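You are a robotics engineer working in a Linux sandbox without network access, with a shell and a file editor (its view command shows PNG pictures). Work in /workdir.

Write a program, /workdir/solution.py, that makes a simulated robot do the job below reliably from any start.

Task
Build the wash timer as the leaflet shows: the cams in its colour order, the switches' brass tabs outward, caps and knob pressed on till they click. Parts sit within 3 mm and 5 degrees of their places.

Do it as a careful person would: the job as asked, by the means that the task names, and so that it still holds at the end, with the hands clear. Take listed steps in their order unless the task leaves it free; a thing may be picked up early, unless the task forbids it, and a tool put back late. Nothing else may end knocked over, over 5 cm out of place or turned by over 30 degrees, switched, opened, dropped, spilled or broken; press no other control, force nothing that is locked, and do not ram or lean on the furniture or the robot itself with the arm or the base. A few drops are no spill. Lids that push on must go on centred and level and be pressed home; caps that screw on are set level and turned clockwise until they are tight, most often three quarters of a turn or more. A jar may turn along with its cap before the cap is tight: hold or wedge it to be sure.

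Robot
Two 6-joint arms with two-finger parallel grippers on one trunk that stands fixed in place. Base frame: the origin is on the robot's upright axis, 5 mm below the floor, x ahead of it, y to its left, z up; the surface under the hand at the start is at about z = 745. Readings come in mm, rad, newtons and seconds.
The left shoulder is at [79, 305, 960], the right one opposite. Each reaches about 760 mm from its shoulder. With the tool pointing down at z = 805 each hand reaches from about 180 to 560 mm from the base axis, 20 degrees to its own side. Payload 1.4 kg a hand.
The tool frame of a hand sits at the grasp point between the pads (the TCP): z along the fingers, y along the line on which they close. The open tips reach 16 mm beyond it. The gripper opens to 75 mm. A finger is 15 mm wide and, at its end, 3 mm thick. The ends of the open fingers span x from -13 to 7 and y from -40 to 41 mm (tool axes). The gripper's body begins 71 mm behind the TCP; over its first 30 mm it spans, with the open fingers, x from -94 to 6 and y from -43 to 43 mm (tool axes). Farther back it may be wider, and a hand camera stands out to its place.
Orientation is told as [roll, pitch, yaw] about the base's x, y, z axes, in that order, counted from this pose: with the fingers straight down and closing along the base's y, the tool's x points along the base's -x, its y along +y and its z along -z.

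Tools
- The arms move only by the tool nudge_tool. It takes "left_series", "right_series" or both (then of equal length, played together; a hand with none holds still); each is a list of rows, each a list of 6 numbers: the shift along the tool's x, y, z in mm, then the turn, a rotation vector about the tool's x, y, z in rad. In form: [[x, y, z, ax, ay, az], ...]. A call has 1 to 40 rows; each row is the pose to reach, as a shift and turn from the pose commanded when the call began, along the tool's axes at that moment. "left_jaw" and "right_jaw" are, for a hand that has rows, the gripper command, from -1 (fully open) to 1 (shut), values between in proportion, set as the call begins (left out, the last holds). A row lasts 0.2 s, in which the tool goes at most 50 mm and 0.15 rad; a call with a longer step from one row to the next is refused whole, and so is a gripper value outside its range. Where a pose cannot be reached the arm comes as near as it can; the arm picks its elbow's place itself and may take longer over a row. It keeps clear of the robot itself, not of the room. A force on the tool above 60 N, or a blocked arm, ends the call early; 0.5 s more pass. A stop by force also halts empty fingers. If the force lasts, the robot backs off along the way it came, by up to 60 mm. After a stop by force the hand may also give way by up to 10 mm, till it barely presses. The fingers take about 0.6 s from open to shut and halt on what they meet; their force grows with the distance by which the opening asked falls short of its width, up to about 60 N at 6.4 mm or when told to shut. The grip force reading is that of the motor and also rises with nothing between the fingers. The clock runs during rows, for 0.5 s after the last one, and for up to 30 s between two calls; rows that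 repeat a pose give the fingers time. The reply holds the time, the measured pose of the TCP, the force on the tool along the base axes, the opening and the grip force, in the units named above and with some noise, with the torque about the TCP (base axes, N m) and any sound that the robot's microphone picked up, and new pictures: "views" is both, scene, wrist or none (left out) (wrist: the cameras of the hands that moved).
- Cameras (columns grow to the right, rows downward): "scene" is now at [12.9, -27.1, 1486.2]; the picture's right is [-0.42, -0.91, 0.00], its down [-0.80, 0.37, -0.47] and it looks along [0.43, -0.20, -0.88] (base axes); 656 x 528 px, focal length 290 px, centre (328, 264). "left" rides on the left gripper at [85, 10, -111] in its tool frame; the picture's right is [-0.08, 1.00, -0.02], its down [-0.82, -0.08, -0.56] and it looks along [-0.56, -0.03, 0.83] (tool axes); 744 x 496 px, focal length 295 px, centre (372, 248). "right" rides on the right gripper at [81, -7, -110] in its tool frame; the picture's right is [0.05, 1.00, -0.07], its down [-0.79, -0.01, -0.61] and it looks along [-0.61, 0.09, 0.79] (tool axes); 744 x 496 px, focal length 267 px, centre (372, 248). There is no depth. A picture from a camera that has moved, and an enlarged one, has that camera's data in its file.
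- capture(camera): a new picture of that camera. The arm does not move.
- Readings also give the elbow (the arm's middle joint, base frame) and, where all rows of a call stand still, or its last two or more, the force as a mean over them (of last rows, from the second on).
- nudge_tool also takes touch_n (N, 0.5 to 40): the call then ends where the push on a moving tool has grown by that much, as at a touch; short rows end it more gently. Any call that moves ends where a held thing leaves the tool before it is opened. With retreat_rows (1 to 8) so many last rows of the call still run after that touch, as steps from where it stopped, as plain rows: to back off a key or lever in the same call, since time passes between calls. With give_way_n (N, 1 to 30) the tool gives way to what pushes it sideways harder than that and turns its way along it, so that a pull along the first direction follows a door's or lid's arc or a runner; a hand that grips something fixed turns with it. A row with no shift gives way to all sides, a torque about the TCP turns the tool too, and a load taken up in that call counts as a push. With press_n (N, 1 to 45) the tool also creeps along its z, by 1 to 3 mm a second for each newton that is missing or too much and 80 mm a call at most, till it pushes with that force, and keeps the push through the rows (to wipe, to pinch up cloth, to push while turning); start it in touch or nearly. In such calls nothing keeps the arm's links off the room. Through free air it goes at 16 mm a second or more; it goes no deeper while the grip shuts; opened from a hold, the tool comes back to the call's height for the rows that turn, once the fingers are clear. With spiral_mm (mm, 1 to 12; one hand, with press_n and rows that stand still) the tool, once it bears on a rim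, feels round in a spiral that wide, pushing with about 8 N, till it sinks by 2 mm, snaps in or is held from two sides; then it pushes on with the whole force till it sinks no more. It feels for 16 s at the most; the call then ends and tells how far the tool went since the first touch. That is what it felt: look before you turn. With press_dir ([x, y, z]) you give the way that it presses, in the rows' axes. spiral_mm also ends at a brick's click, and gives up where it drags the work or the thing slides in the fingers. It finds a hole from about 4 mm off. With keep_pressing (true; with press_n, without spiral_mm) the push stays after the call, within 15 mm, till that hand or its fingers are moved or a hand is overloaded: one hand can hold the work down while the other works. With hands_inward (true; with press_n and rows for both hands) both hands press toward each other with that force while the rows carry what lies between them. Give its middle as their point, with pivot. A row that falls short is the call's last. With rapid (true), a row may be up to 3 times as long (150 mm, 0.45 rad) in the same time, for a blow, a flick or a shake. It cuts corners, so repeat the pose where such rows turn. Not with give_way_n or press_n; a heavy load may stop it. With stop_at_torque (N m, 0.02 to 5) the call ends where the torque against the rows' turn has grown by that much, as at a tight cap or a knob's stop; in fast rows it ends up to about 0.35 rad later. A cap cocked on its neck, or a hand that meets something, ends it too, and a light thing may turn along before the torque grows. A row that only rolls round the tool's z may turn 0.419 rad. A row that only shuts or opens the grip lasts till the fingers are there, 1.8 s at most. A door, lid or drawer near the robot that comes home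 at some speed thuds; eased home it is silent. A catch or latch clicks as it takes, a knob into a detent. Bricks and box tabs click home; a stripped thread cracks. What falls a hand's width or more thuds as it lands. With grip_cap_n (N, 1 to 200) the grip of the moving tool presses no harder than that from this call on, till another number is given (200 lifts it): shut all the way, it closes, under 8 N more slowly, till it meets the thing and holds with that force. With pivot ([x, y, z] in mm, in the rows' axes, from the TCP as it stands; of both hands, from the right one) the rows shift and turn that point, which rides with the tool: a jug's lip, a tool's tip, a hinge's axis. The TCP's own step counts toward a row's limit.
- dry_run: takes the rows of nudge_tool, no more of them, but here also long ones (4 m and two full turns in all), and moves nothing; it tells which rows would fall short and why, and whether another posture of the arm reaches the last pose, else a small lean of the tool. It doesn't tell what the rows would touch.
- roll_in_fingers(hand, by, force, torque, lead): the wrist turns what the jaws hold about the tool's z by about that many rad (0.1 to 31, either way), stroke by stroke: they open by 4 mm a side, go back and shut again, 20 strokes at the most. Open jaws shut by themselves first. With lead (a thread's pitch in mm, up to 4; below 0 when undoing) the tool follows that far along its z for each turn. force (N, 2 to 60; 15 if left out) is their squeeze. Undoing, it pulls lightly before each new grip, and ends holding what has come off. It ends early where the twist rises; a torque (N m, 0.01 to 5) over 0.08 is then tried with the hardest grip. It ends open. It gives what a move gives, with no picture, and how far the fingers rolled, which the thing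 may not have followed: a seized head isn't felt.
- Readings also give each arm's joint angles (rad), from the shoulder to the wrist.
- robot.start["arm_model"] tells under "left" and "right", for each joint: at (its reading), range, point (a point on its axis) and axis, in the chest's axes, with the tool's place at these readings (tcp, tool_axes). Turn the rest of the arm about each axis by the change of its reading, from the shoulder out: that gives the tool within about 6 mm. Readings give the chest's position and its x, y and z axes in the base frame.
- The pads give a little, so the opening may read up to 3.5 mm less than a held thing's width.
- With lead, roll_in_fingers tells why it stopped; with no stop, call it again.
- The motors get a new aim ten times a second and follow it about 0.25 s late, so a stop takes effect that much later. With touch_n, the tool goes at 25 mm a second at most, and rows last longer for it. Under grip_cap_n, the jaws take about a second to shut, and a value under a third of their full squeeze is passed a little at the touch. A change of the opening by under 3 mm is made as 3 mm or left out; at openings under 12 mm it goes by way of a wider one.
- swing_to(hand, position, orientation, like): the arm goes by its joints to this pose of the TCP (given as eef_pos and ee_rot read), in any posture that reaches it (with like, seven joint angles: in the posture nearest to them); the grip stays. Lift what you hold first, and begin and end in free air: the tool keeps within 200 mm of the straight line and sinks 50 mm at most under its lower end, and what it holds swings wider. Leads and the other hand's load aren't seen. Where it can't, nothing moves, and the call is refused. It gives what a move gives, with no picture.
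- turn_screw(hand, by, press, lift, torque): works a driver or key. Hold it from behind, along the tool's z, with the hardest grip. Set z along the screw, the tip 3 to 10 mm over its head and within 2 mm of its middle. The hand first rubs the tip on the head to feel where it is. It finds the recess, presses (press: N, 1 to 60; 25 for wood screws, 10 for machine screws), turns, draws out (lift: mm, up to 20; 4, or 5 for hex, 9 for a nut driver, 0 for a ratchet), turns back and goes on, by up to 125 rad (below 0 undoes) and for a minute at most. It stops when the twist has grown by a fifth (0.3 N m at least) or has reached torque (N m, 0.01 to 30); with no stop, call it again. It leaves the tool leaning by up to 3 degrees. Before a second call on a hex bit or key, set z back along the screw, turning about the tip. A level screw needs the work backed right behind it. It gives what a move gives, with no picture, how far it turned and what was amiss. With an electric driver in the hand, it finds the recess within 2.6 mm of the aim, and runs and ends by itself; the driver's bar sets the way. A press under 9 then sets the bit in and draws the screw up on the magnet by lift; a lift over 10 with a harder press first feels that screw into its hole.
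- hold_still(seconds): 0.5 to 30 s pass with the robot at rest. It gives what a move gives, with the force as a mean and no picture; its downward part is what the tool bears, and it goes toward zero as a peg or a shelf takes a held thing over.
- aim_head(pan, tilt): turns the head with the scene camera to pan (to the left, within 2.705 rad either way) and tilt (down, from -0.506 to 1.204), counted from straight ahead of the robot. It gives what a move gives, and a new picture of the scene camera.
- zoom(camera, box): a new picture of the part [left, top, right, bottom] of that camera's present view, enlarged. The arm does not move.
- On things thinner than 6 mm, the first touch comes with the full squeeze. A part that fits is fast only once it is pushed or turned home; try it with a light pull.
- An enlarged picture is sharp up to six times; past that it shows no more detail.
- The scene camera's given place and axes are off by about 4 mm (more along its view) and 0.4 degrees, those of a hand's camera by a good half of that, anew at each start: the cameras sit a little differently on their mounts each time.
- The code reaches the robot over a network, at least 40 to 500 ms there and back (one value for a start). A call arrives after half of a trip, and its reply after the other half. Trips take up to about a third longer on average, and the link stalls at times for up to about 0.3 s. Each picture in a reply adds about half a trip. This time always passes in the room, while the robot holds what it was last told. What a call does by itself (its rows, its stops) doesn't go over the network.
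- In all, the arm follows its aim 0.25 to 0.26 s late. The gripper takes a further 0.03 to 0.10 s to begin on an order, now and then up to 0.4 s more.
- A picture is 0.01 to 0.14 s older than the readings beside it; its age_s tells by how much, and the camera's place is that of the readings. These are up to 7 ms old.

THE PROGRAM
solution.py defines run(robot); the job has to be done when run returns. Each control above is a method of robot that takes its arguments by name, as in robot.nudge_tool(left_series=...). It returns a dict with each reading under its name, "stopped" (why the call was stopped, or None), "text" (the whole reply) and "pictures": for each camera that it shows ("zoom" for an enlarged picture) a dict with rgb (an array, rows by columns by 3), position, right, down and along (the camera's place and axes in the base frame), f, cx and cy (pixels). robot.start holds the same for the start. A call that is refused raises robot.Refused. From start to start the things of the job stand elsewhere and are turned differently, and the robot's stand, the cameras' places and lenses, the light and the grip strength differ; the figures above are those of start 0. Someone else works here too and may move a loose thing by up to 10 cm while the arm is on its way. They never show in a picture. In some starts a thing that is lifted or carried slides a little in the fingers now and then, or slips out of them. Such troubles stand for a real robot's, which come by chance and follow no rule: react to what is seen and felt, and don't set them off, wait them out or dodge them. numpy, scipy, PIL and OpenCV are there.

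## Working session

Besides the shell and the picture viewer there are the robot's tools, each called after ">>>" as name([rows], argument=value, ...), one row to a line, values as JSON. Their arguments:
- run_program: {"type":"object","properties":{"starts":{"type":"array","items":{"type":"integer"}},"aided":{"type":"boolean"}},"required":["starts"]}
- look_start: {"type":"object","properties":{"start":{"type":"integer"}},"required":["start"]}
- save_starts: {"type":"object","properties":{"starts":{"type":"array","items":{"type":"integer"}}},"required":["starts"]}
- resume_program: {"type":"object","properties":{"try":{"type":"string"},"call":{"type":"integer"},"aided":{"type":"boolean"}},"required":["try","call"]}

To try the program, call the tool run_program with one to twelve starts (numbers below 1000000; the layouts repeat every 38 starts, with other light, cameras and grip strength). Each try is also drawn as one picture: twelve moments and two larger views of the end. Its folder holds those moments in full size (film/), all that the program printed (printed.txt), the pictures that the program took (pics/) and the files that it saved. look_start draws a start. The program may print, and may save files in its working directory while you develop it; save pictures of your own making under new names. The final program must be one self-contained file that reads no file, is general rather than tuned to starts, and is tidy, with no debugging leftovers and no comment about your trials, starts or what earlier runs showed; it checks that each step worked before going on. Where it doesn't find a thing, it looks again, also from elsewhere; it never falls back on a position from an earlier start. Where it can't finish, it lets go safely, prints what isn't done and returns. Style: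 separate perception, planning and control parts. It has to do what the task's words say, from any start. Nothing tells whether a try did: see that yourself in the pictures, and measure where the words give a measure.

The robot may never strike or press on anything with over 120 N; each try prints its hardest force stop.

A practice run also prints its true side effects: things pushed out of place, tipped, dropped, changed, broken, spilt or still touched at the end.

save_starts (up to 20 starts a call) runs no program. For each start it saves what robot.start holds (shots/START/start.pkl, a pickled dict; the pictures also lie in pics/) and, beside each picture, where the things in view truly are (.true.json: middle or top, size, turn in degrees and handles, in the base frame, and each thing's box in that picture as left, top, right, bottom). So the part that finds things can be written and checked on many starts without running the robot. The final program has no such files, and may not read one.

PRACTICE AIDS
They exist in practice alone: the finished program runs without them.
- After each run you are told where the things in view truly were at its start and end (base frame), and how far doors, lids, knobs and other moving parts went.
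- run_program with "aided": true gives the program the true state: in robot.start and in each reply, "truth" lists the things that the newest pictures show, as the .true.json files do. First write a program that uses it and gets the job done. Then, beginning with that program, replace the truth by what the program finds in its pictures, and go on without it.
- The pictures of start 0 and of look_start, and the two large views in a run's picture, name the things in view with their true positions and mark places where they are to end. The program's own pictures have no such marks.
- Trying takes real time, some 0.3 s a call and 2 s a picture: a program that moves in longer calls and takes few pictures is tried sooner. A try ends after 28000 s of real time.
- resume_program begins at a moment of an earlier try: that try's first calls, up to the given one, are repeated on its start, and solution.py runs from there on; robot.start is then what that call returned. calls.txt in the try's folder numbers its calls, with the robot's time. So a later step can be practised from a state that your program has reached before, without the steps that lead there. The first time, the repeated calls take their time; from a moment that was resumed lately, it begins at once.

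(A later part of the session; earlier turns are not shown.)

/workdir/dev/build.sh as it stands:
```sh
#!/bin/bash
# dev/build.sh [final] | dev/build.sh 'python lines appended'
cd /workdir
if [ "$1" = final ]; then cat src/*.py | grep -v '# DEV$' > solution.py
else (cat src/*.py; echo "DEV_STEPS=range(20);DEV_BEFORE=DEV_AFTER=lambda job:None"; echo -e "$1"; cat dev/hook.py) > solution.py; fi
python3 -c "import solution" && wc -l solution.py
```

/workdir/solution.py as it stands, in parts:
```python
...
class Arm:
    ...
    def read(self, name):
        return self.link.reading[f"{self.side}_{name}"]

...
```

```bash
cd /workdir && cat src/70_skills.py
```

```text
# ==================================================================================================
# CONTROL: what a hand does with the parts
# ==================================================================================================

@dataclass
class Held:
    part: Part
    grasp: Grasp
    pose: np.ndarray                              # of the part, in the tool frame

    @property
    def kind(self):
        return self.part.kind


class Hand:
    """An arm with its camera, and the part that it holds."""

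    HOVER, CHAMFER = 7.0, 1.2
    DRAG_FORCE, TRAY_FORCE, LONGEST_DRAG = 3.5, 1.5, 90.0
    PRESS_FORCES = (6, 12, 19, 26, 32, 38, 43, 48, 53)
    SEARCH = [(0, 0), (0, 0), *polar(1.1, np.arange(4) * np.pi / 2),
              *polar(1.9, (np.arange(6) + 0.5) * np.pi / 3)]

    def __init__(self, link, side):
        self.arm = Arm(link, side)
        self.eye = HandEye(self.arm)
        self.held = None
        self.drift = np.zeros(3)                  # of a part as this hand saw it, from its known place

    def travel(self, world, tool, opening=None):
        hang = 34 if self.held and self.held.kind is SPACER else 0
        self.arm.travel(tool, world.table + TRAVEL_HEIGHT + hang, opening)

    def calibrate(self, world):
        """Learns the arm's errors from views of the gearbox. Tells whether these agree."""
        arm, sightings = self.arm, []
        for joints in viewing_postures(arm.model, world, 10):
            self.travel(world, arm.model.tool(joints), FULL_OPENING)
            camera = self.eye.own_place(world.gearbox)
            if camera.score > 0.65:
                sightings.append((arm.joints, camera.pose))
                if len(sightings) in (1, 3):
                    arm.model, _ = arm.model.fitted_to(sightings)
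        if len(sightings) < 6:
            return False
        arm.model, misses = arm.model.fitted_to(sightings)
        NOTE("calibrated", True, worst=misses, zeros=arm.model.zeros / DEG, mount=(arm.model.mount - arm.model.given_mount)[:3, 3])  # DEV
        NOTE("sightings", side=arm.side, sightings=sightings, mount=arm.model.given_mount)  # DEV
        return (misses < 5).sum() >= 6

    def find(self, world, part, tool_for):
        """A part's pose as this hand sees it. None if that calls for a new plan, and is noted."""
        model, seen = self.arm.model, self.eye.lying(part, 26, world.loose)
        NOTE("seen", True, d=difference(seen, part.pose) / [1, 1, 1, DEG, DEG, DEG])  # DEV
        if not part.kind.period:
            seen = turned(seen, UP * (yaw_of(part.pose) - yaw_of(seen)), seen[:3, 3])
        off, tool = difference(seen, part.pose), tool_for(seen)
        short = length(difference(model.tool(model.joints(tool)), tool)[:3]) > 1.5
        if abs(off[5]) > 8 * DEG or short and length(off[:3] - self.drift) > 3:
            part.pose, self.drift = level_pose(*part.place, yaw_of(seen)), off[:3]
            return None
        self.drift = np.zeros(3)
        return seen

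    def descend(self, tool, beyond):
        """Goes down to a pose, aiming a little beyond; comes up again if something is in the way."""
        self.arm.move(raised(tool, -beyond), speed=22, free=False)
        NOTE("down", True, miss=difference(tool, self.arm.tool) / [1, 1, 1, DEG, DEG, DEG])  # DEV
        if self.arm.tool[2, 3] > tool[2, 3] + 5:
            self.arm.move(raised(self.arm.tool, 30), free=False)
            raise Trouble("something is in the way of the fingers")

    def take(self, world, part, grasp):
        """Picks a part up. Tells whether it lay as planned; if not, it is left lying."""
        arm, kind, tips = self.arm, part.kind, grasp.height
        opening = widest_opening(world.obstacles([part]), part.pose @ grasp.pose, grasp.width)
        self.travel(world, raised(part.pose @ grasp.pose, 66 - tips / 2), opening)
        seen = self.find(world, part, lambda pose: pose @ grasp.pose)
        if seen is None:
            return False
        above = kind.height - tips + 8
        arm.move(raised(seen @ grasp.pose, 60 - tips / 2), raised(seen @ grasp.pose, above))
        first = seen  # DEV
        seen = self.eye.lying(Part(kind, seen), 6, world.loose)
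        NOTE("seen2", True, d=difference(seen, first) / [1, 1, 1, DEG, DEG, DEG], miss=difference(raised(seen @ grasp.pose, above), arm.tool) / [1, 1, 1, DEG, DEG, DEG])  # DEV
        arm.settle(raised(seen @ grasp.pose, above - 2), 3.0)
        self.descend(seen @ grasp.pose, 0.5 if tips else 2.5)
        self.shut_on(part, grasp, seen)
        arm.move(raised(arm.tool, 25))
        self.look_at_held()
        NOTE("taken", True, w=arm.opening, d=difference(self.held.pose, invert(grasp.pose)) / [1, 1, 1, DEG, DEG, DEG])  # DEV
        return True

    def shut(self, grasp):
        self.arm.grip(0)
        if not grasp.width - 8 < self.arm.opening < grasp.width + 2:
            self.arm.grip(self.arm.opening + 8)
            raise Trouble(f"the fingers missed the {grasp.kind.name}")

    def shut_on(self, part, grasp, pose):
        self.shut(grasp)
        pose = invert(self.arm.tool) @ pose
        self.held = Held(part, grasp, shifted(pose, [0, -pose[1, 3], 0]))

    def drag(self, world, drag):
        """Pulls a part along with the shut fingers pressed on it. Tells if it lay as planned."""
        arm, part = self.arm, drag.part
        self.travel(world, raised(drag.tool(part.pose), 55), 0)
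        seen = self.find(world, part, drag.tool)
        if seen is None:
            return False
        arm.move(raised(drag.tool(seen), 50), raised(drag.tool(seen), 16))
        seen = self.eye.lying(Part(part.kind, seen), 6, world.loose)
        arm.settle(raised(drag.tool(seen), 6), 2.0)
        arm.move(raised(drag.tool(seen), -4), speed=20, free=False)
        start, force = arm.tool, -self.DRAG_FORCE * UP
        arm.push(arm.joints, force)
        NOTE("pressed", True, miss=difference(arm.tool, drag.tool(seen)) / [1, 1, 1, DEG, DEG, DEG])  # DEV
        way = drag.way / np.ceil(length(drag.way) / self.LONGEST_DRAG - 0.01)
        arm.follow(arm.line(start, shifted(start, way), 30), free=False,
                   force=force + 0.4 * self.DRAG_FORCE * unit(way))
        arm.push(arm.joints, np.zeros(3))
        arm.move(raised(arm.tool, 55))
        return True

    def relocate(self, world, plan):
        """Carries the gearbox just clear of the table, or slides a tray over it."""
        arm, pose, opening = self.arm, plan.start, 36
        self.travel(world, raised(plan.tool(pose), 65), opening)
        if plan.grasp.kind is GEARBOX:
            pose = self.eye.gearbox(pose, world.fitted, None, 15)
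        arm.settle(raised(plan.tool(pose), 50), 3.0)
        arm.move(plan.tool(pose), speed=20, free=False)
        NOTE("down", True, miss=difference(plan.tool(pose), arm.tool) / [1, 1, 1, DEG, DEG, DEG])  # DEV
        self.shut(plan.grasp)
        end = plan.goal @ invert(plan.start) @ arm.tool
        try:
            if plan.grasp.kind is GEARBOX:
                arm.carry(end, 16)
            else:
                pull = self.TRAY_FORCE * unit(difference(end, arm.tool)[:3])
                arm.follow(arm.line(arm.tool, end, 25), free=False, force=pull)
            NOTE("slid", True, w=arm.opening, way=difference(plan.goal, plan.start) / [1, 1, 1, DEG, DEG, DEG], miss=difference(arm.tool, end) / [1, 1, 1, DEG, DEG, DEG])  # DEV
        finally:
            arm.grip(opening)
        arm.move(raised(arm.tool, 55), speed=40, free=False)

    def check_grip(self):
        if self.held and self.arm.opening < self.held.grasp.width - 8:
            name, self.held = self.held.kind.name, None
            raise Trouble(f"the {name} has slipped out")

    def look_at_held(self):
        self.check_grip()
        self.held.pose = self.eye.held(self.held.kind, self.held.pose)

    def let_go(self, rise):
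        self.arm.grip(self.held.grasp.opening)
        self.held = None
        self.arm.move(raised(self.arm.tool, rise), speed=40, free=False)

    def set_down(self, world, spot):
        """Sets the held part down at a spot, unless something lies there."""
        arm, held = self.arm, self.held
        self.travel(world, raised(spot, 62) @ invert(held.pose))
        self.look_at_held()
        world.reserved.append(footprint(held.kind, spot))
        if not self.eye.is_free(held, spot):
            raise Trouble("something lies where a part was to be set down")
        arm.move(raised(spot, 20) @ invert(held.pose))
        self.descend(spot @ invert(held.pose), 7)
        world.reserved.pop()
        pose = arm.tool @ held.pose
        held.part.pose = level_pose(*pose[:2, 3], spot[2, 3], yaw_of(pose))
        self.let_go(30)

    def put_back(self, world):
        """Lowers the held part where it was taken until it rests on something, and lets go."""
        tool = self.held.part.pose @ self.held.grasp.pose
        self.travel(world, raised(tool, 40))
        self.arm.move(raised(tool, -5), speed=20, free=False)
        self.let_go(30)

    def aim(self, world, gearbox, entry):
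        """Trims the wrist until lowering the shoulder alone brings the part to the entry.

        Gives the gearbox's pose and the shoulder's angle at the entry.
        """
        arm, held = self.arm, self.held
        lever = POST_X / 2 if held.kind is BRIDGE else PIN_Y if held.kind.period else 0
        for tolerance in (0.6, 0.6, 0.7, 0.8, 0.9, 1.0, np.inf):
            self.check_grip()
            gearbox = self.eye.gearbox(gearbox, world.fitted, held, 4)
            miss = difference(gearbox @ entry, arm.tool @ held.pose)
            if length(miss[3:]) > 7 * DEG or length(miss[:2]) > 15:
                raise Trouble(f"the {held.kind.name} cannot be lined up")
            jacobian = arm.model.jacobian(arm.joints, held.pose[:3, 3])[[0, 1, 2, 5]]
            step = np.zeros(6)
            step[[1, 3, 4, 5]] = np.linalg.solve(jacobian[:, [1, 3, 4, 5]], miss[[0, 1, 2, 5]])
            trim = step * [0, 0, 0, 1, 1, 1]
            NOTE("aim", True, miss=miss / [1, 1, 1, DEG, DEG, DEG], left=jacobian @ trim / [1, 1, 1, DEG], trim=trim[3:] / DEG)  # DEV
            if length(jacobian @ trim * [1, 1, 0, lever]) < tolerance:
                break
            arm.follow([arm.joints + trim])
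        return gearbox, arm.joints[1] + step[1]

    def thread(self, world, gearbox, seat, turn):
        """Brings the hovering part onto its shaft, pins or post. Gives the gearbox's pose."""
        arm, held = self.arm, self.held

        def nod(angle):
            step = (angle - arm.joints[1]) * np.eye(6)[1]
            arm.follow(np.linspace(arm.joints, arm.joints + step, 5)[1:], free=False)

        def offset():
            return (invert(gearbox) @ arm.tool @ held.pose)[:3, 3] - [seat.x, 0, seat.entry]

        drift = np.zeros(2)                       # of the part from where it is aimed
        for spot in self.SEARCH:
            entry = level_pose(*spot - drift + [seat.x, 0], seat.entry - self.CHAMFER, turn)
            gearbox, touch = self.aim(world, gearbox, entry)
            per_mm = -1 / arm.model.jacobian(arm.joints, held.pose[:3, 3])[2, 1]
            for depth in (5, 9):
                if offset()[2] > -4:
                    nod(touch + per_mm * depth)
                    NOTE("tap", True, depth=depth, at=offset())  # DEV
            self.look_at_held()
            gearbox = self.eye.gearbox(gearbox, world.fitted, held, 4)
            NOTE("tapped", True, kind=held.kind.name, at=difference(invert(gearbox) @ arm.tool @ held.pose, level_pose(seat.x, 0, seat.entry, turn)) / [1, 1, 1, DEG, DEG, DEG], az=(invert(gearbox) @ arm.tool)[:2, 0])  # DEV
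            if offset()[2] < -2.5 and length(offset()[:2]) < 2.5:
                return gearbox
            drift = np.clip(drift + 0.7 * (offset()[:2] - spot), -1.2, 1.2)
            nod(arm.joints[1] - per_mm * (self.HOVER - offset()[2]))
        raise Trouble(f"the {held.kind.name} does not go on")

    def put_on(self, world, seat, turn):
        """Puts the held part on its seat and lets go."""
        held, gearbox, clicks = self.held, world.gearbox, self.arm.link.clicks

        def tool_at(height):
            return gearbox @ level_pose(seat.x, 0, height, turn) @ invert(held.pose)

        self.travel(world, tool_at(SHAFT_TOP + 32))
        self.look_at_held()
        gearbox = self.eye.gearbox(gearbox, world.fitted, held, 15)
        NOTE("gearbox", True, d=difference(gearbox, world.gearbox) / [1, 1, 1, DEG, DEG, DEG])  # DEV
        world.gearbox = level_pose(*gearbox[:2, 3], world.table, yaw_of(gearbox))
        self.arm.move(tool_at(SHAFT_TOP + 24), tool_at(seat.entry + self.HOVER), speed=35)
        gearbox = self.thread(world, gearbox, seat, turn)
        self.lower(gearbox, seat, turn, clicks)

    def lower(self, gearbox, seat, turn, clicks):
        """Takes the threaded part down to its seat, and lets go."""
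        arm, held = self.arm, self.held
        height = (invert(gearbox) @ arm.tool @ held.pose)[2, 3]
        start, end = (gearbox @ level_pose(seat.x, 0, z, turn) @ invert(held.pose)
                      for z in (height, seat.z - 1))
        if seat.clicks:
            self.press(raised(arm.tool, -2), clicks)
        else:
            arm.follow(arm.line(start, end, 25), free=False)
        NOTE("lowered", True, at=difference(invert(gearbox) @ arm.tool @ held.pose, level_pose(seat.x, 0, seat.z, turn)) / [1, 1, 1, DEG, DEG, DEG])  # DEV
        self.let_go(max(30, SHAFT_TOP - 10 - seat.z))

    def press(self, tool, clicks):
        """Presses down from a pose, ever harder, until more than so many clicks have been heard."""
        arm = self.arm
        for force in self.PRESS_FORCES:
            heard = arm.link.clicks > clicks
            arm.push(arm.model.joints(tool), -UP * force)
            NOTE("press", True, f=force, at=difference(arm.tool, tool) / [1, 1, 1, DEG, DEG, DEG], F=np.array(arm.read("contact_force")))  # DEV
            if heard or arm.link.clicks > clicks and force > 20:
                break
        arm.push(arm.joints, np.zeros(3))

    def press_on_top(self, world, top, offset, clicks):
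        """Presses on a point with the ends of the shut fingers."""
        arm, tool = self.arm, pressing_pose(self.arm.model, top, offset)
        self.travel(world, raised(tool, 20), 0)
        arm.settle(raised(tool, 4), 1.2)
        arm.move(raised(tool, -4), speed=20, free=False)
        NOTE("ontop", True, miss=difference(tool, arm.tool) / [1, 1, 1, DEG, DEG, DEG], lean=180 - lean_of(tool) / DEG)  # DEV
        self.press(raised(arm.tool, -1), clicks)
        arm.move(raised(arm.tool, 30), free=False)

    def inspect(self, world, seat, move):
        """Looks at a seat from above it. Gives the gearbox's pose and the part's, if it is on."""
        tool = world.gearbox @ level_pose(seat.x, 0, SHAFT_TOP + 40, move.turn) @ move.grasp.pose
        for first_look in (True, False):
            off = difference(tool, self.arm.tool)
            if not first_look or length(off[:2]) > 20 or length(off[3:]) > 0.2:
                self.travel(world, tool, move.grasp.opening)
            try:
                gearbox = self.eye.gearbox(world.gearbox, world.fitted + [seat], None, 10)
            except Trouble:
                continue
            match = self.eye.seated(gearbox, world.fitted, seat, move.turn)
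            NOTE("seated", True, kind=seat.kind.name, score=match.score, at=difference(match.pose, level_pose(seat.x, 0, seat.z, move.turn)) / [1, 1, 1, DEG, DEG, DEG])  # DEV
            if match.score > 0.6 and match.pose[2, 3] > seat.z - PLATE / 2:
                return gearbox, match.pose
        raise Trouble(f"the {seat.kind.name} is not to be seen on its seat")

    def make_sure(self, world, seat, move, clicks):
        """Tells whether a part is home, square and, if it should, has clicked, after setting it right."""
        arm = self.arm
        for offset in (0, 2.5, -2.5, 5, None):
            gearbox, pose = self.inspect(world, seat, move)
            home = pose[2, 3] < seat.z + 2.5
            askew = seat.kind.period and abs(wrap(yaw_of(pose) - move.turn)) > 3.5 * DEG
            done = arm.link.clicks > clicks if seat.clicks else home and not askew
            if done or offset is None:
                return done
            if seat.clicks:
                top = apply(gearbox @ seat.pose, [0, 0, seat.kind.height + 1])
                self.press_on_top(world, top, offset, clicks)
                arm.grip(move.grasp.opening)
            else:
                tool = gearbox @ level_pose(*pose[:3, 3], move.turn) @ move.grasp.pose
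                arm.settle(raised(tool, seat.kind.height + 4), 2.0)
                arm.move(raised(tool, 1), speed=20, free=False)
                self.shut_on(move.part, move.grasp, gearbox @ pose)
                self.look_at_held()
                self.lower(gearbox, seat, move.turn, clicks)
```

```bash
cd /workdir && cat src/60_control.py
```

```text
# ==================================================================================================
# CONTROL: moving the arms
# ==================================================================================================

class Link:
    """The robot, its latest readings and joint commands, and how many parts have clicked on."""

    def __init__(self, robot):
        self.robot, self.reading, self.clicks = robot, robot.start, 0
        self.forget_commands()

    def forget_commands(self):
        """After a stop the robot aims both arms anew; sure holds the arms set right since."""
        self.commands, self.sure = {}, set()

    def act(self, name, **arguments):
        try:
            self.reading = getattr(self.robot, name)(**arguments)
        except self.robot.Refused as refusal:
            raise Trouble(f"{name} was refused: {refusal}") from refusal
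        heard = str(self.reading.get("heard"))
        self.clicks += ("snap" in heard or "click" in heard) - ("pop" in heard)
        return self.reading

    def picture(self, camera, box=None):
        if box is None:
            return self.robot.capture(camera=camera)["pictures"][camera]
        return self.robot.zoom(camera=camera, box=[float(edge) for edge in box])["pictures"]["zoom"]


class Arm:
    """One arm, commanded joint by joint so that the friction of each can be made up for."""

    STIFFNESS = np.array([80, 80, 80, 10, 10, 10]) * 1000.0           # N mm per rad
    SLACK = np.array([0.22, 0.08, 0.05, 0.12, 0.13, 0.1]) * DEG       # between motor and link
    # How far the command has to lead a joint that turns down (first row) or up (second row):
    # without load, and for each N m that weight puts on it.
    LEADS = np.array([[-0.55, -0.3, -0.3, -0.8, -0.75, -0.75],
                      [0.55, 0.35, 0.25, 0.8, 0.75, 0.75]]) * DEG
    LEADS_BY_LOAD = np.array([[0, -0.18, -0.18, -0.3, -1.5, 0], [0, 0.11, 0.11, -0.3, -1.5, 0]]) * DEG
    LAGS = np.array([0, 0, 0, 0.4, 0.4, 0.4])                         # in rows
    FINEST = 0.04 * DEG
    ROWS, PAYLOAD = 40, 13.7

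    def __init__(self, link, side):
        self.link, self.side, self.ideal = link, side, Kinematics(side)
        picture = link.robot.start["pictures"].get(side) or link.picture(side)
        self.lens = picture["f"], (picture["cx"], picture["cy"]), np.shape(picture["rgb"])[1::-1]
        self.model = ArmModel(self.ideal, invert(self.read_pose) @ camera_pose(picture))
        self.learnt_leads = np.zeros((2, 6))

    def read(self, name):
        return self.link.reading[f"{self.side}_{name}"]

    @property
    def read_pose(self):
        rotation = Rotation.from_euler("xyz", self.read("ee_rot")).as_matrix()
        return make_pose(rotation @ rot_y(np.pi), self.read("eef_pos"))

    @property
    def motors(self):
        return np.delete(self.read("joint angles"), 2)

    @property
    def command(self):
        return self.link.commands.get(self.side, self.motors)

    @property
    def joints(self):
        strain = np.clip((self.command - self.motors) / (0.25 * DEG), -1, 1)
        return self.motors - self.SLACK * strain

    @property
    def tool(self):
        return self.model.tool(self.joints)

    @property
    def camera(self):
        return Camera(self.tool @ self.model.mount, *self.lens)

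    @property
    def opening(self):
        return self.read("gripper_width")

    def play(self, commands, opening=None):
        """Sends joint commands as rows of tool poses."""
        rows = [self.command]
        for command in commands:
            step = difference(self.ideal.forward(command), self.ideal.forward(rows[-1]))
            count = 1 + int(max(length(step[:3]) / 45, length(step[3:]) / 0.137))
            rows += list(np.linspace(rows[-1], command, count + 1)[1:])
        for first in range(1, len(rows), self.ROWS):
            batch = rows[first:first + self.ROWS]
            back = invert(self.ideal.forward(self.command))
            steps = [back @ self.ideal.forward(joints) for joints in batch]
            order = {f"{self.side}_series": [difference(step, np.eye(4)).tolist() for step in steps]}
            if opening is not None:
                order[f"{self.side}_jaw"] = float(np.clip(1 - 2 * opening / FULL_OPENING, -1, 1))
            reply = self.link.act("nudge_tool", **order)
            self.link.commands[self.side] = batch[-1]
            amiss = reply["stopped"] or "".join(reply[key] for key in reply if "out of reach" in key)
            if amiss:
                self.link.forget_commands()
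                raise Trouble(f"the {self.side} arm stopped short: {amiss}")

    def lead(self, joints, ways):
        """How far the commands lie ahead of joints that turn down (-1), rest (0) or turn up (1)."""
        down, up = (self.LEADS + self.LEADS_BY_LOAD * self.ideal.weight_torques(joints)
                    + self.learnt_leads)
        return (up + down) / 2 + ways * (up - down) / 2

    def strain(self, joints, force):
        """How far the commands have to lie off the joints for the fingertips to exert a force."""
        return force @ self.model.jacobian(joints, TIP)[:3] / self.STIFFNESS

    def follow(self, path, opening=None, free=True, force=(0, 0, 0)):
        """Leads the joints along a path. In free air, it learns their friction on the way."""
        here, ways = self.joints, np.zeros(6)
        commands = [here + self.lead(here, ways) + self.strain(here, force)]
        for joints, ahead in zip(path, [*path[1:], path[-1]]):
            turning = np.abs(joints - here) > self.FINEST
            ways = np.where(turning, np.sign(joints - here), ways)
            here = np.where(turning, joints, here)
            commands.append(here + self.lead(here, ways) + self.strain(here, force)
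                            + self.LAGS * (ahead - joints))
        before = self.joints  # DEV
        self.play(commands + commands[-1:], opening)
        NOTE("follow", side=self.side, before=before, goal=here, after=self.joints, ways=ways, lead=self.lead(here, ways), free=free, rows=len(path))  # DEV
        if free and length(difference(self.model.tool(here), self.tool)[:3]) > 25:
            raise Trouble(f"something holds the {self.side} arm up")
        if free and here[2] > 42 * DEG:           # a nearly straight arm follows only loosely
            short = np.stack([ways < 0, ways > 0]) * (here - self.joints)
            self.learnt_leads = np.clip(self.learnt_leads + 0.3 * short, -0.7 * DEG, 0.7 * DEG)

    def paced(self, poses, speed):
        """Joint angles, one set a row, along closely spaced poses at a top speed in mm/s."""
        steps = np.array([difference(*pair) for pair in zip(poses[1:], poses)])
        way = np.r_[0, np.cumsum(np.maximum(length(steps[:, :3]), 330 * length(steps[:, 3:])))]
        strides = np.ones(1) * min(5, 0.2 * speed)
        while strides.sum() < way[-1]:
            from_end = np.minimum(np.arange(len(strides) + 1), np.arange(len(strides) + 1)[::-1])
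            strides = np.minimum(5 + 12 * from_end, 0.2 * speed)
        joints = np.array([self.model.joints(pose) for pose in poses])
        marks = np.cumsum(strides) / strides.sum() * way[-1]
        return list(np.stack([np.interp(marks, way, angles) for angles in joints.T], 1))

    def line(self, start, end, speed):
        return self.paced(between(start, end, 16), speed)

    def move(self, *tools, speed=60, free=True):
        """Goes straight to each of some poses."""
        self.follow([joints for start, end in zip((self.tool, *tools), tools)
                     for joints in self.line(start, end, speed)], free=free)

    def settle(self, tool, tolerance):
        """Goes on correcting until the tool is within tolerance of a pose."""
        for _ in range(4):
            miss = difference(tool, self.tool)
            if max(length(miss[:3]), 80 * length(miss[3:])) < tolerance:
                return
            self.move(tool)

    def travel(self, tool, height, opening=None):
        """Goes straight up to a height, across, and straight down to a pose."""
        def lifted(pose):
            return raised(pose, max(0.0, height - pose[2, 3]))

        if self.tool[2, 3] < height - 10:
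            self.move(lifted(self.tool), speed=150, free=self.side in self.link.sure)
        if self.side not in self.link.sure:
            self.fix_command()
        start, end = (self.model.joints(lifted(pose)) for pose in (self.tool, tool))
        across = [lifted(self.model.tool(joints)) for joints in np.linspace(start, end, 30)]
        self.follow(self.paced([self.tool, *across], 220) + self.line(lifted(tool), tool, 130), opening)

    def fix_command(self):
        """Rows count from the last command, which is not told; a swing on the spot sets it."""
        joints = self.ideal.clipped(self.joints, 5 * DEG)
        pose = self.ideal.forward(joints)
        angles = Rotation.from_matrix(pose[:3, :3] @ rot_y(np.pi)).as_euler("xyz")
        self.link.act("swing_to", hand=self.side, position=pose[:3, 3].tolist(),
                      orientation=angles.tolist(), like=np.insert(joints, 2, 0).tolist())
        self.link.commands[self.side] = joints
        self.link.sure.add(self.side)

    def grip(self, opening):
        """Works the fingers while the joints rest."""
        self.play([self.joints + self.lead(self.joints, 0)] * 3, opening)

    def push(self, joints, force):
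        """Strains with the fingertips against what holds the joints at these angles."""
        strain = self.strain(joints, force)
        command = joints + strain + self.lead(joints, np.clip(strain / DEG, -1, 1))
        count = 2 + int(np.abs(command - self.command).max() / DEG)
        self.play([*np.linspace(self.command, command, count), command])

    def carry(self, end, height):
        """Takes a heavy load to a pose, feeling for the force that keeps it about this high."""
        weight, count = 3.0, 3 + int(length(difference(end, self.tool)[:3]) / 30)
        for pose in [self.tool] * 6 + between(self.tool, end, count):
            self.follow(self.line(self.tool, raised(pose, height), 25), free=False, force=weight * UP)
            NOTE("lift", True, weight=weight, miss=difference(self.tool, pose) / [1, 1, 1, DEG, DEG, DEG])  # DEV
            weight = np.clip(weight + 0.12 * (pose[2, 3] + height - self.tool[2, 3]), 0, self.PAYLOAD)
        self.follow(self.line(self.tool, end, 15), free=False, force=weight * UP)
        self.push(self.model.joints(end), np.zeros(3))

    def park(self, height, bearing):
        """Moves aside, out of the head camera's view."""
        bearing = -self.ideal.sign * bearing
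        spot = self.ideal.shoulder + [*polar(260, bearing), 10]
        self.travel(tool_pose(spot, bearing, 0), height)
```

```bash
cd /workdir && sleep 420; cat tmp/t4a.txt | cut -c1-260; echo; cat tmp/t4b.txt | cut -c1-260
```

```text
0 19 gre:(dl130 t42)L-30R10 bri:(dr30 t30)R0
1 6 swi:(dr30 t24)R10R10
2 20 bri:(dr29 t30)R0
3 8 bri:(dr50 t30)R-22R10
4 15 rat:(SLIDEr 90 0 t18)L10R10 swi:(dr30 t30)R10
5 23 rat:(SLIDEr 90 0 t18)L42R10 bri:[capR26][capR18](dr209 t50)(dr130 t38)(dr90 t30)R18
6 15 swi:(dr30 t30)R10 bri:[capR18](dr50 t30)R32R10
7 30 rat:(SLIDEr 90 22 t10)L0R10 bri:(dr50 t30)R26R10
8 35 rat:(SLIDEr 90 -45 t18)L18R10 gre:(dl110 t34)L26R10 swi:(dr30 t30)R10 bri:[capR26][capR18][knoR26](dr190 t42)(dr130 t30)R-12R10
9 9 bri:(dr50 t30)R37R10
10 22 rat:(SLIDEr 60 45 t10)L10R10 swi:(dr30 t30)R10 bri:[knoR37][capR37](dr210 t42)(dr130 t30)R32R10
11 33 pil:R26 bri:[capR26](dr170 t34)R37L10
12 32 dia:(dl30 t50)L42L10
13 19 swi:(dr30 t30)R10R10 swi:(dr30 t30)R10
14 24 rat:(SLIDEr 60 45 t18)L10 bri:[knoR32][capR32](dr190 t50)(dr130 t38)(dr70 t30)R26R10
15 19 rat:(SLIDEl 59 0 t18)L37L10 swi:(dr30 t30)R10 swi:(dr30 t30)R10 bri:(dr90 t30)R18
16 42 swi:(dr30 t30)R10R18 pil:R26 bri:[capR0]!(dr130 t30)R32R10 cap:R26
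17 12 pil:R26 bri:(dr90 t30)R10
18 11 bri:(dr50 t30)R-22R10
19 13 swi:(dr30 t30)R10R10 swi:(dr30 t30)R10 bri:(dr30 t30)R10

200 13 red:(dr130 t50)L32R0 gre:(dl130 t42)L42R10 bri:(dr50 t30)R32R10
201 22 
202 14 swi:(dr30 t30)R10 bri:(dr30 t30)R10
203 20 bri:(dr50 t30)R37R10
204 40 rat:(SLIDEl 90 45 t26)L10
205 29 rat:(SLIDEr 90 -45 t26)L26R10 swi:(dr130 t42)(dr90 t30)R18 bri:[capR26][capR26](dr190 t50)[knoR18](dr50 t42)(dr50 t34)(dr70 t30)R0
206 15 swi:(dr30 t30)R10 pil:R26
207 21 rat:(SLIDEr 60 0 t18)L26R10 swi:(dr30 t30)R10 bri:(dr50 t30)R18
208 38 rat:(SLIDEr 90 45 t18)L18R10 swi:(dr30 t30)R10 swi:(dr30 t30)R10 swi:(dr50 t30)R10 bri:[capR32][capR26][knoR37](dr210 t38)(dr130 t30)R32R10
209 16 bri:(dr50 t30)R37R10
210 33 swi:(dr70 t30)R18 pil:R18!L26 bri:[capR42](SLIDEr 59 0 t10)TRAY[knoR32](dr170 t34)R37R10
211 39 rat:(SLIDEl 90 0 t10)L10 bri:[capR26](dr150 t34)R-22L10
212 24 
213 18 swi:(dr30 t30)R10 bri:(dr30 t30)R0
214 22 rat:(SLIDEr 30 45 t10)L10R10 swi:(dr70 t30)R10 bri:[capR26](dr90 t42)(dr110 t30)R32R10
215 15 bri:(dr110 t34)(dr50 t30)R0L10
216 11 swi:(dr30 t30)R0 bri:[capR26](dr190 t38)R42R10
217 19 rat:(SLIDEr 90 0 t10)R42R10 bri:(dr70 t30)R-12R10
218 21 red:(dl70 t24)R10 bri:[capR18](dr170 t34)R32R10
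219 11 swi:(dr30 t30)R10 bri:(dr30 t30)R10
```

```bash
cd /workdir && cat > dev/lint.py <<'EOF'
import ast, builtins, sys, re, symtable
src=open('solution.py').read()
tree=ast.parse(src)
import importlib.util
spec=importlib.util.spec_from_file_location('sol','solution.py'); m=importlib.util.module_from_spec(spec); sys.modules['sol']=m; spec.loader.exec_module(m)
def walk(t):
    for s in t.get_symbols():
        if s.is_global() and s.is_referenced() and not hasattr(m,s.get_name()) and not hasattr(builtins,s.get_name()):
            print('UNDEFINED',t.get_name(),s.get_name())
        if t.get_type()=='function' and s.is_local() and not s.is_referenced() and not s.get_name().startswith('_') and s.get_name() not in ('self','.0'):
            if not any(s.get_name() in [x.get_name() for x in c.get_symbols()] for c in allc(t)): print('unused local',t.get_name(),s.get_name())
    for c in t.get_children(): walk(c)
def allc(t):
    for c in t.get_children():
        yield c; yield from allc(c)
walk(symtable.symtable(src,'s','exec'))
words=re.findall(r'\w+',src)
from collections import Counter
cnt=Counter(words)
defs=set()
for n in ast.walk(tree):
    if isinstance(n,(ast.FunctionDef,ast.ClassDef)): defs.add(n.name)
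    if isinstance(n,ast.Name) and isinstance(n.ctx,ast.Store): defs.add(n.id)
    if isinstance(n,ast.Attribute) and isinstance(n.ctx,ast.Store): defs.add(n.attr)
    if isinstance(n,ast.alias): defs.add(n.asname or n.name)
print('used once:',sorted(d for d in defs if cnt[d]==1))
import numpy as np, cv2, scipy.ndimage, scipy.optimize
from scipy.spatial.transform import Rotation
known=set(defs)
for o in (np,np.ndarray,np.linalg,cv2,scipy.ndimage,scipy.optimize,Rotation,list,dict,str,set,Counter,np.fft): known|=set(dir(o))
print('odd attrs:',sorted({n.attr for n in ast.walk(tree) if isinstance(n,ast.Attribute)}-known))
# arity check of calls to own functions / methods by name
sigs={}
for n in ast.walk(tree):
    if isinstance(n,ast.FunctionDef):
        a=n.args; names=[x.arg for x in a.args if x.arg not in('self','cls')]
        sigs.setdefault(n.name,[]).append((len(names)-len(a.defaults), 99 if a.vararg else len(names), names, a.kwarg))
for n in ast.walk(tree):
    if isinstance(n,ast.Call):
        name=n.func.id if isinstance(n.func,ast.Name) else n.func.attr if isinstance(n.func,ast.Attribute) else None
        if name in sigs and not any(isinstance(a,ast.Starred) for a in n.args):
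            k=len(n.args)+len(n.keywords)
            if not any(lo<=k<=hi or kw for lo,hi,_,kw in sigs[name]): print('arity',n.lineno,name,k,sigs[name])
print('long lines:',sum(len(l)>100 for l in src.split('\n')))
EOF
dev/build.sh final && python3 dev/lint.py; dev/build.sh
```

```text
2458 solution.py
UNDEFINED top k
UNDEFINED top step
UNDEFINED top x
UNDEFINED top colour
UNDEFINED top notches
unused local between way
unused local genexpr k
unused local genexpr k
unused local face_edges z
unused local solids_of pose
unused local best_turn directions
unused local track turns
unused local track sight
unused local track blur
unused local find_trays brightness
unused local find_trays shifts
unused local name_colours rgb
unused local misses model
unused local view tile
unused local view row
unused local seated turn
unused local parts_in tray
unused local obstacles without
unused local obstacles seat
unused local obstacles sides
unused local hand_solids opening
unused local hand_solids sign
unused local hand_spheres thick
unused local likeness apart
unused local grasp_costs rise
unused local by_turn costs
unused local free_spots rim
unused local add_stopovers stand_in
unused local rate everything
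unused local play back
unused local paced marks
unused local move speed
unused local place trouble
used once: ['lean_of']
odd attrs: ['Refused', 'at', 'capture', 'fun', 'next_fast_len']
arity 58 eye 1 [(0, 0, [], None)]
arity 569 eye 1 [(0, 0, [], None)]
arity 772 eye 1 [(0, 0, [], None)]
arity 1110 eye 1 [(0, 0, [], None)]
arity 576 eye 1 [(0, 0, [], None)]
arity 972 eye 1 [(0, 0, [], None)]
arity 664 circle 5 [(1, 3, ['radius', 'x', 'y'], None)]
arity 933 eye 1 [(0, 0, [], None)]
arity 1223 eye 1 [(0, 0, [], None)]
arity 1361 eye 1 [(0, 0, [], None)]
arity 2182 eye 1 [(0, 0, [], None)]
arity 847 eye 1 [(0, 0, [], None)]
arity 1485 eye 1 [(0, 0, [], None)]
arity 1866 eye 1 [(0, 0, [], None)]
long lines: 35
2534 solution.py
```

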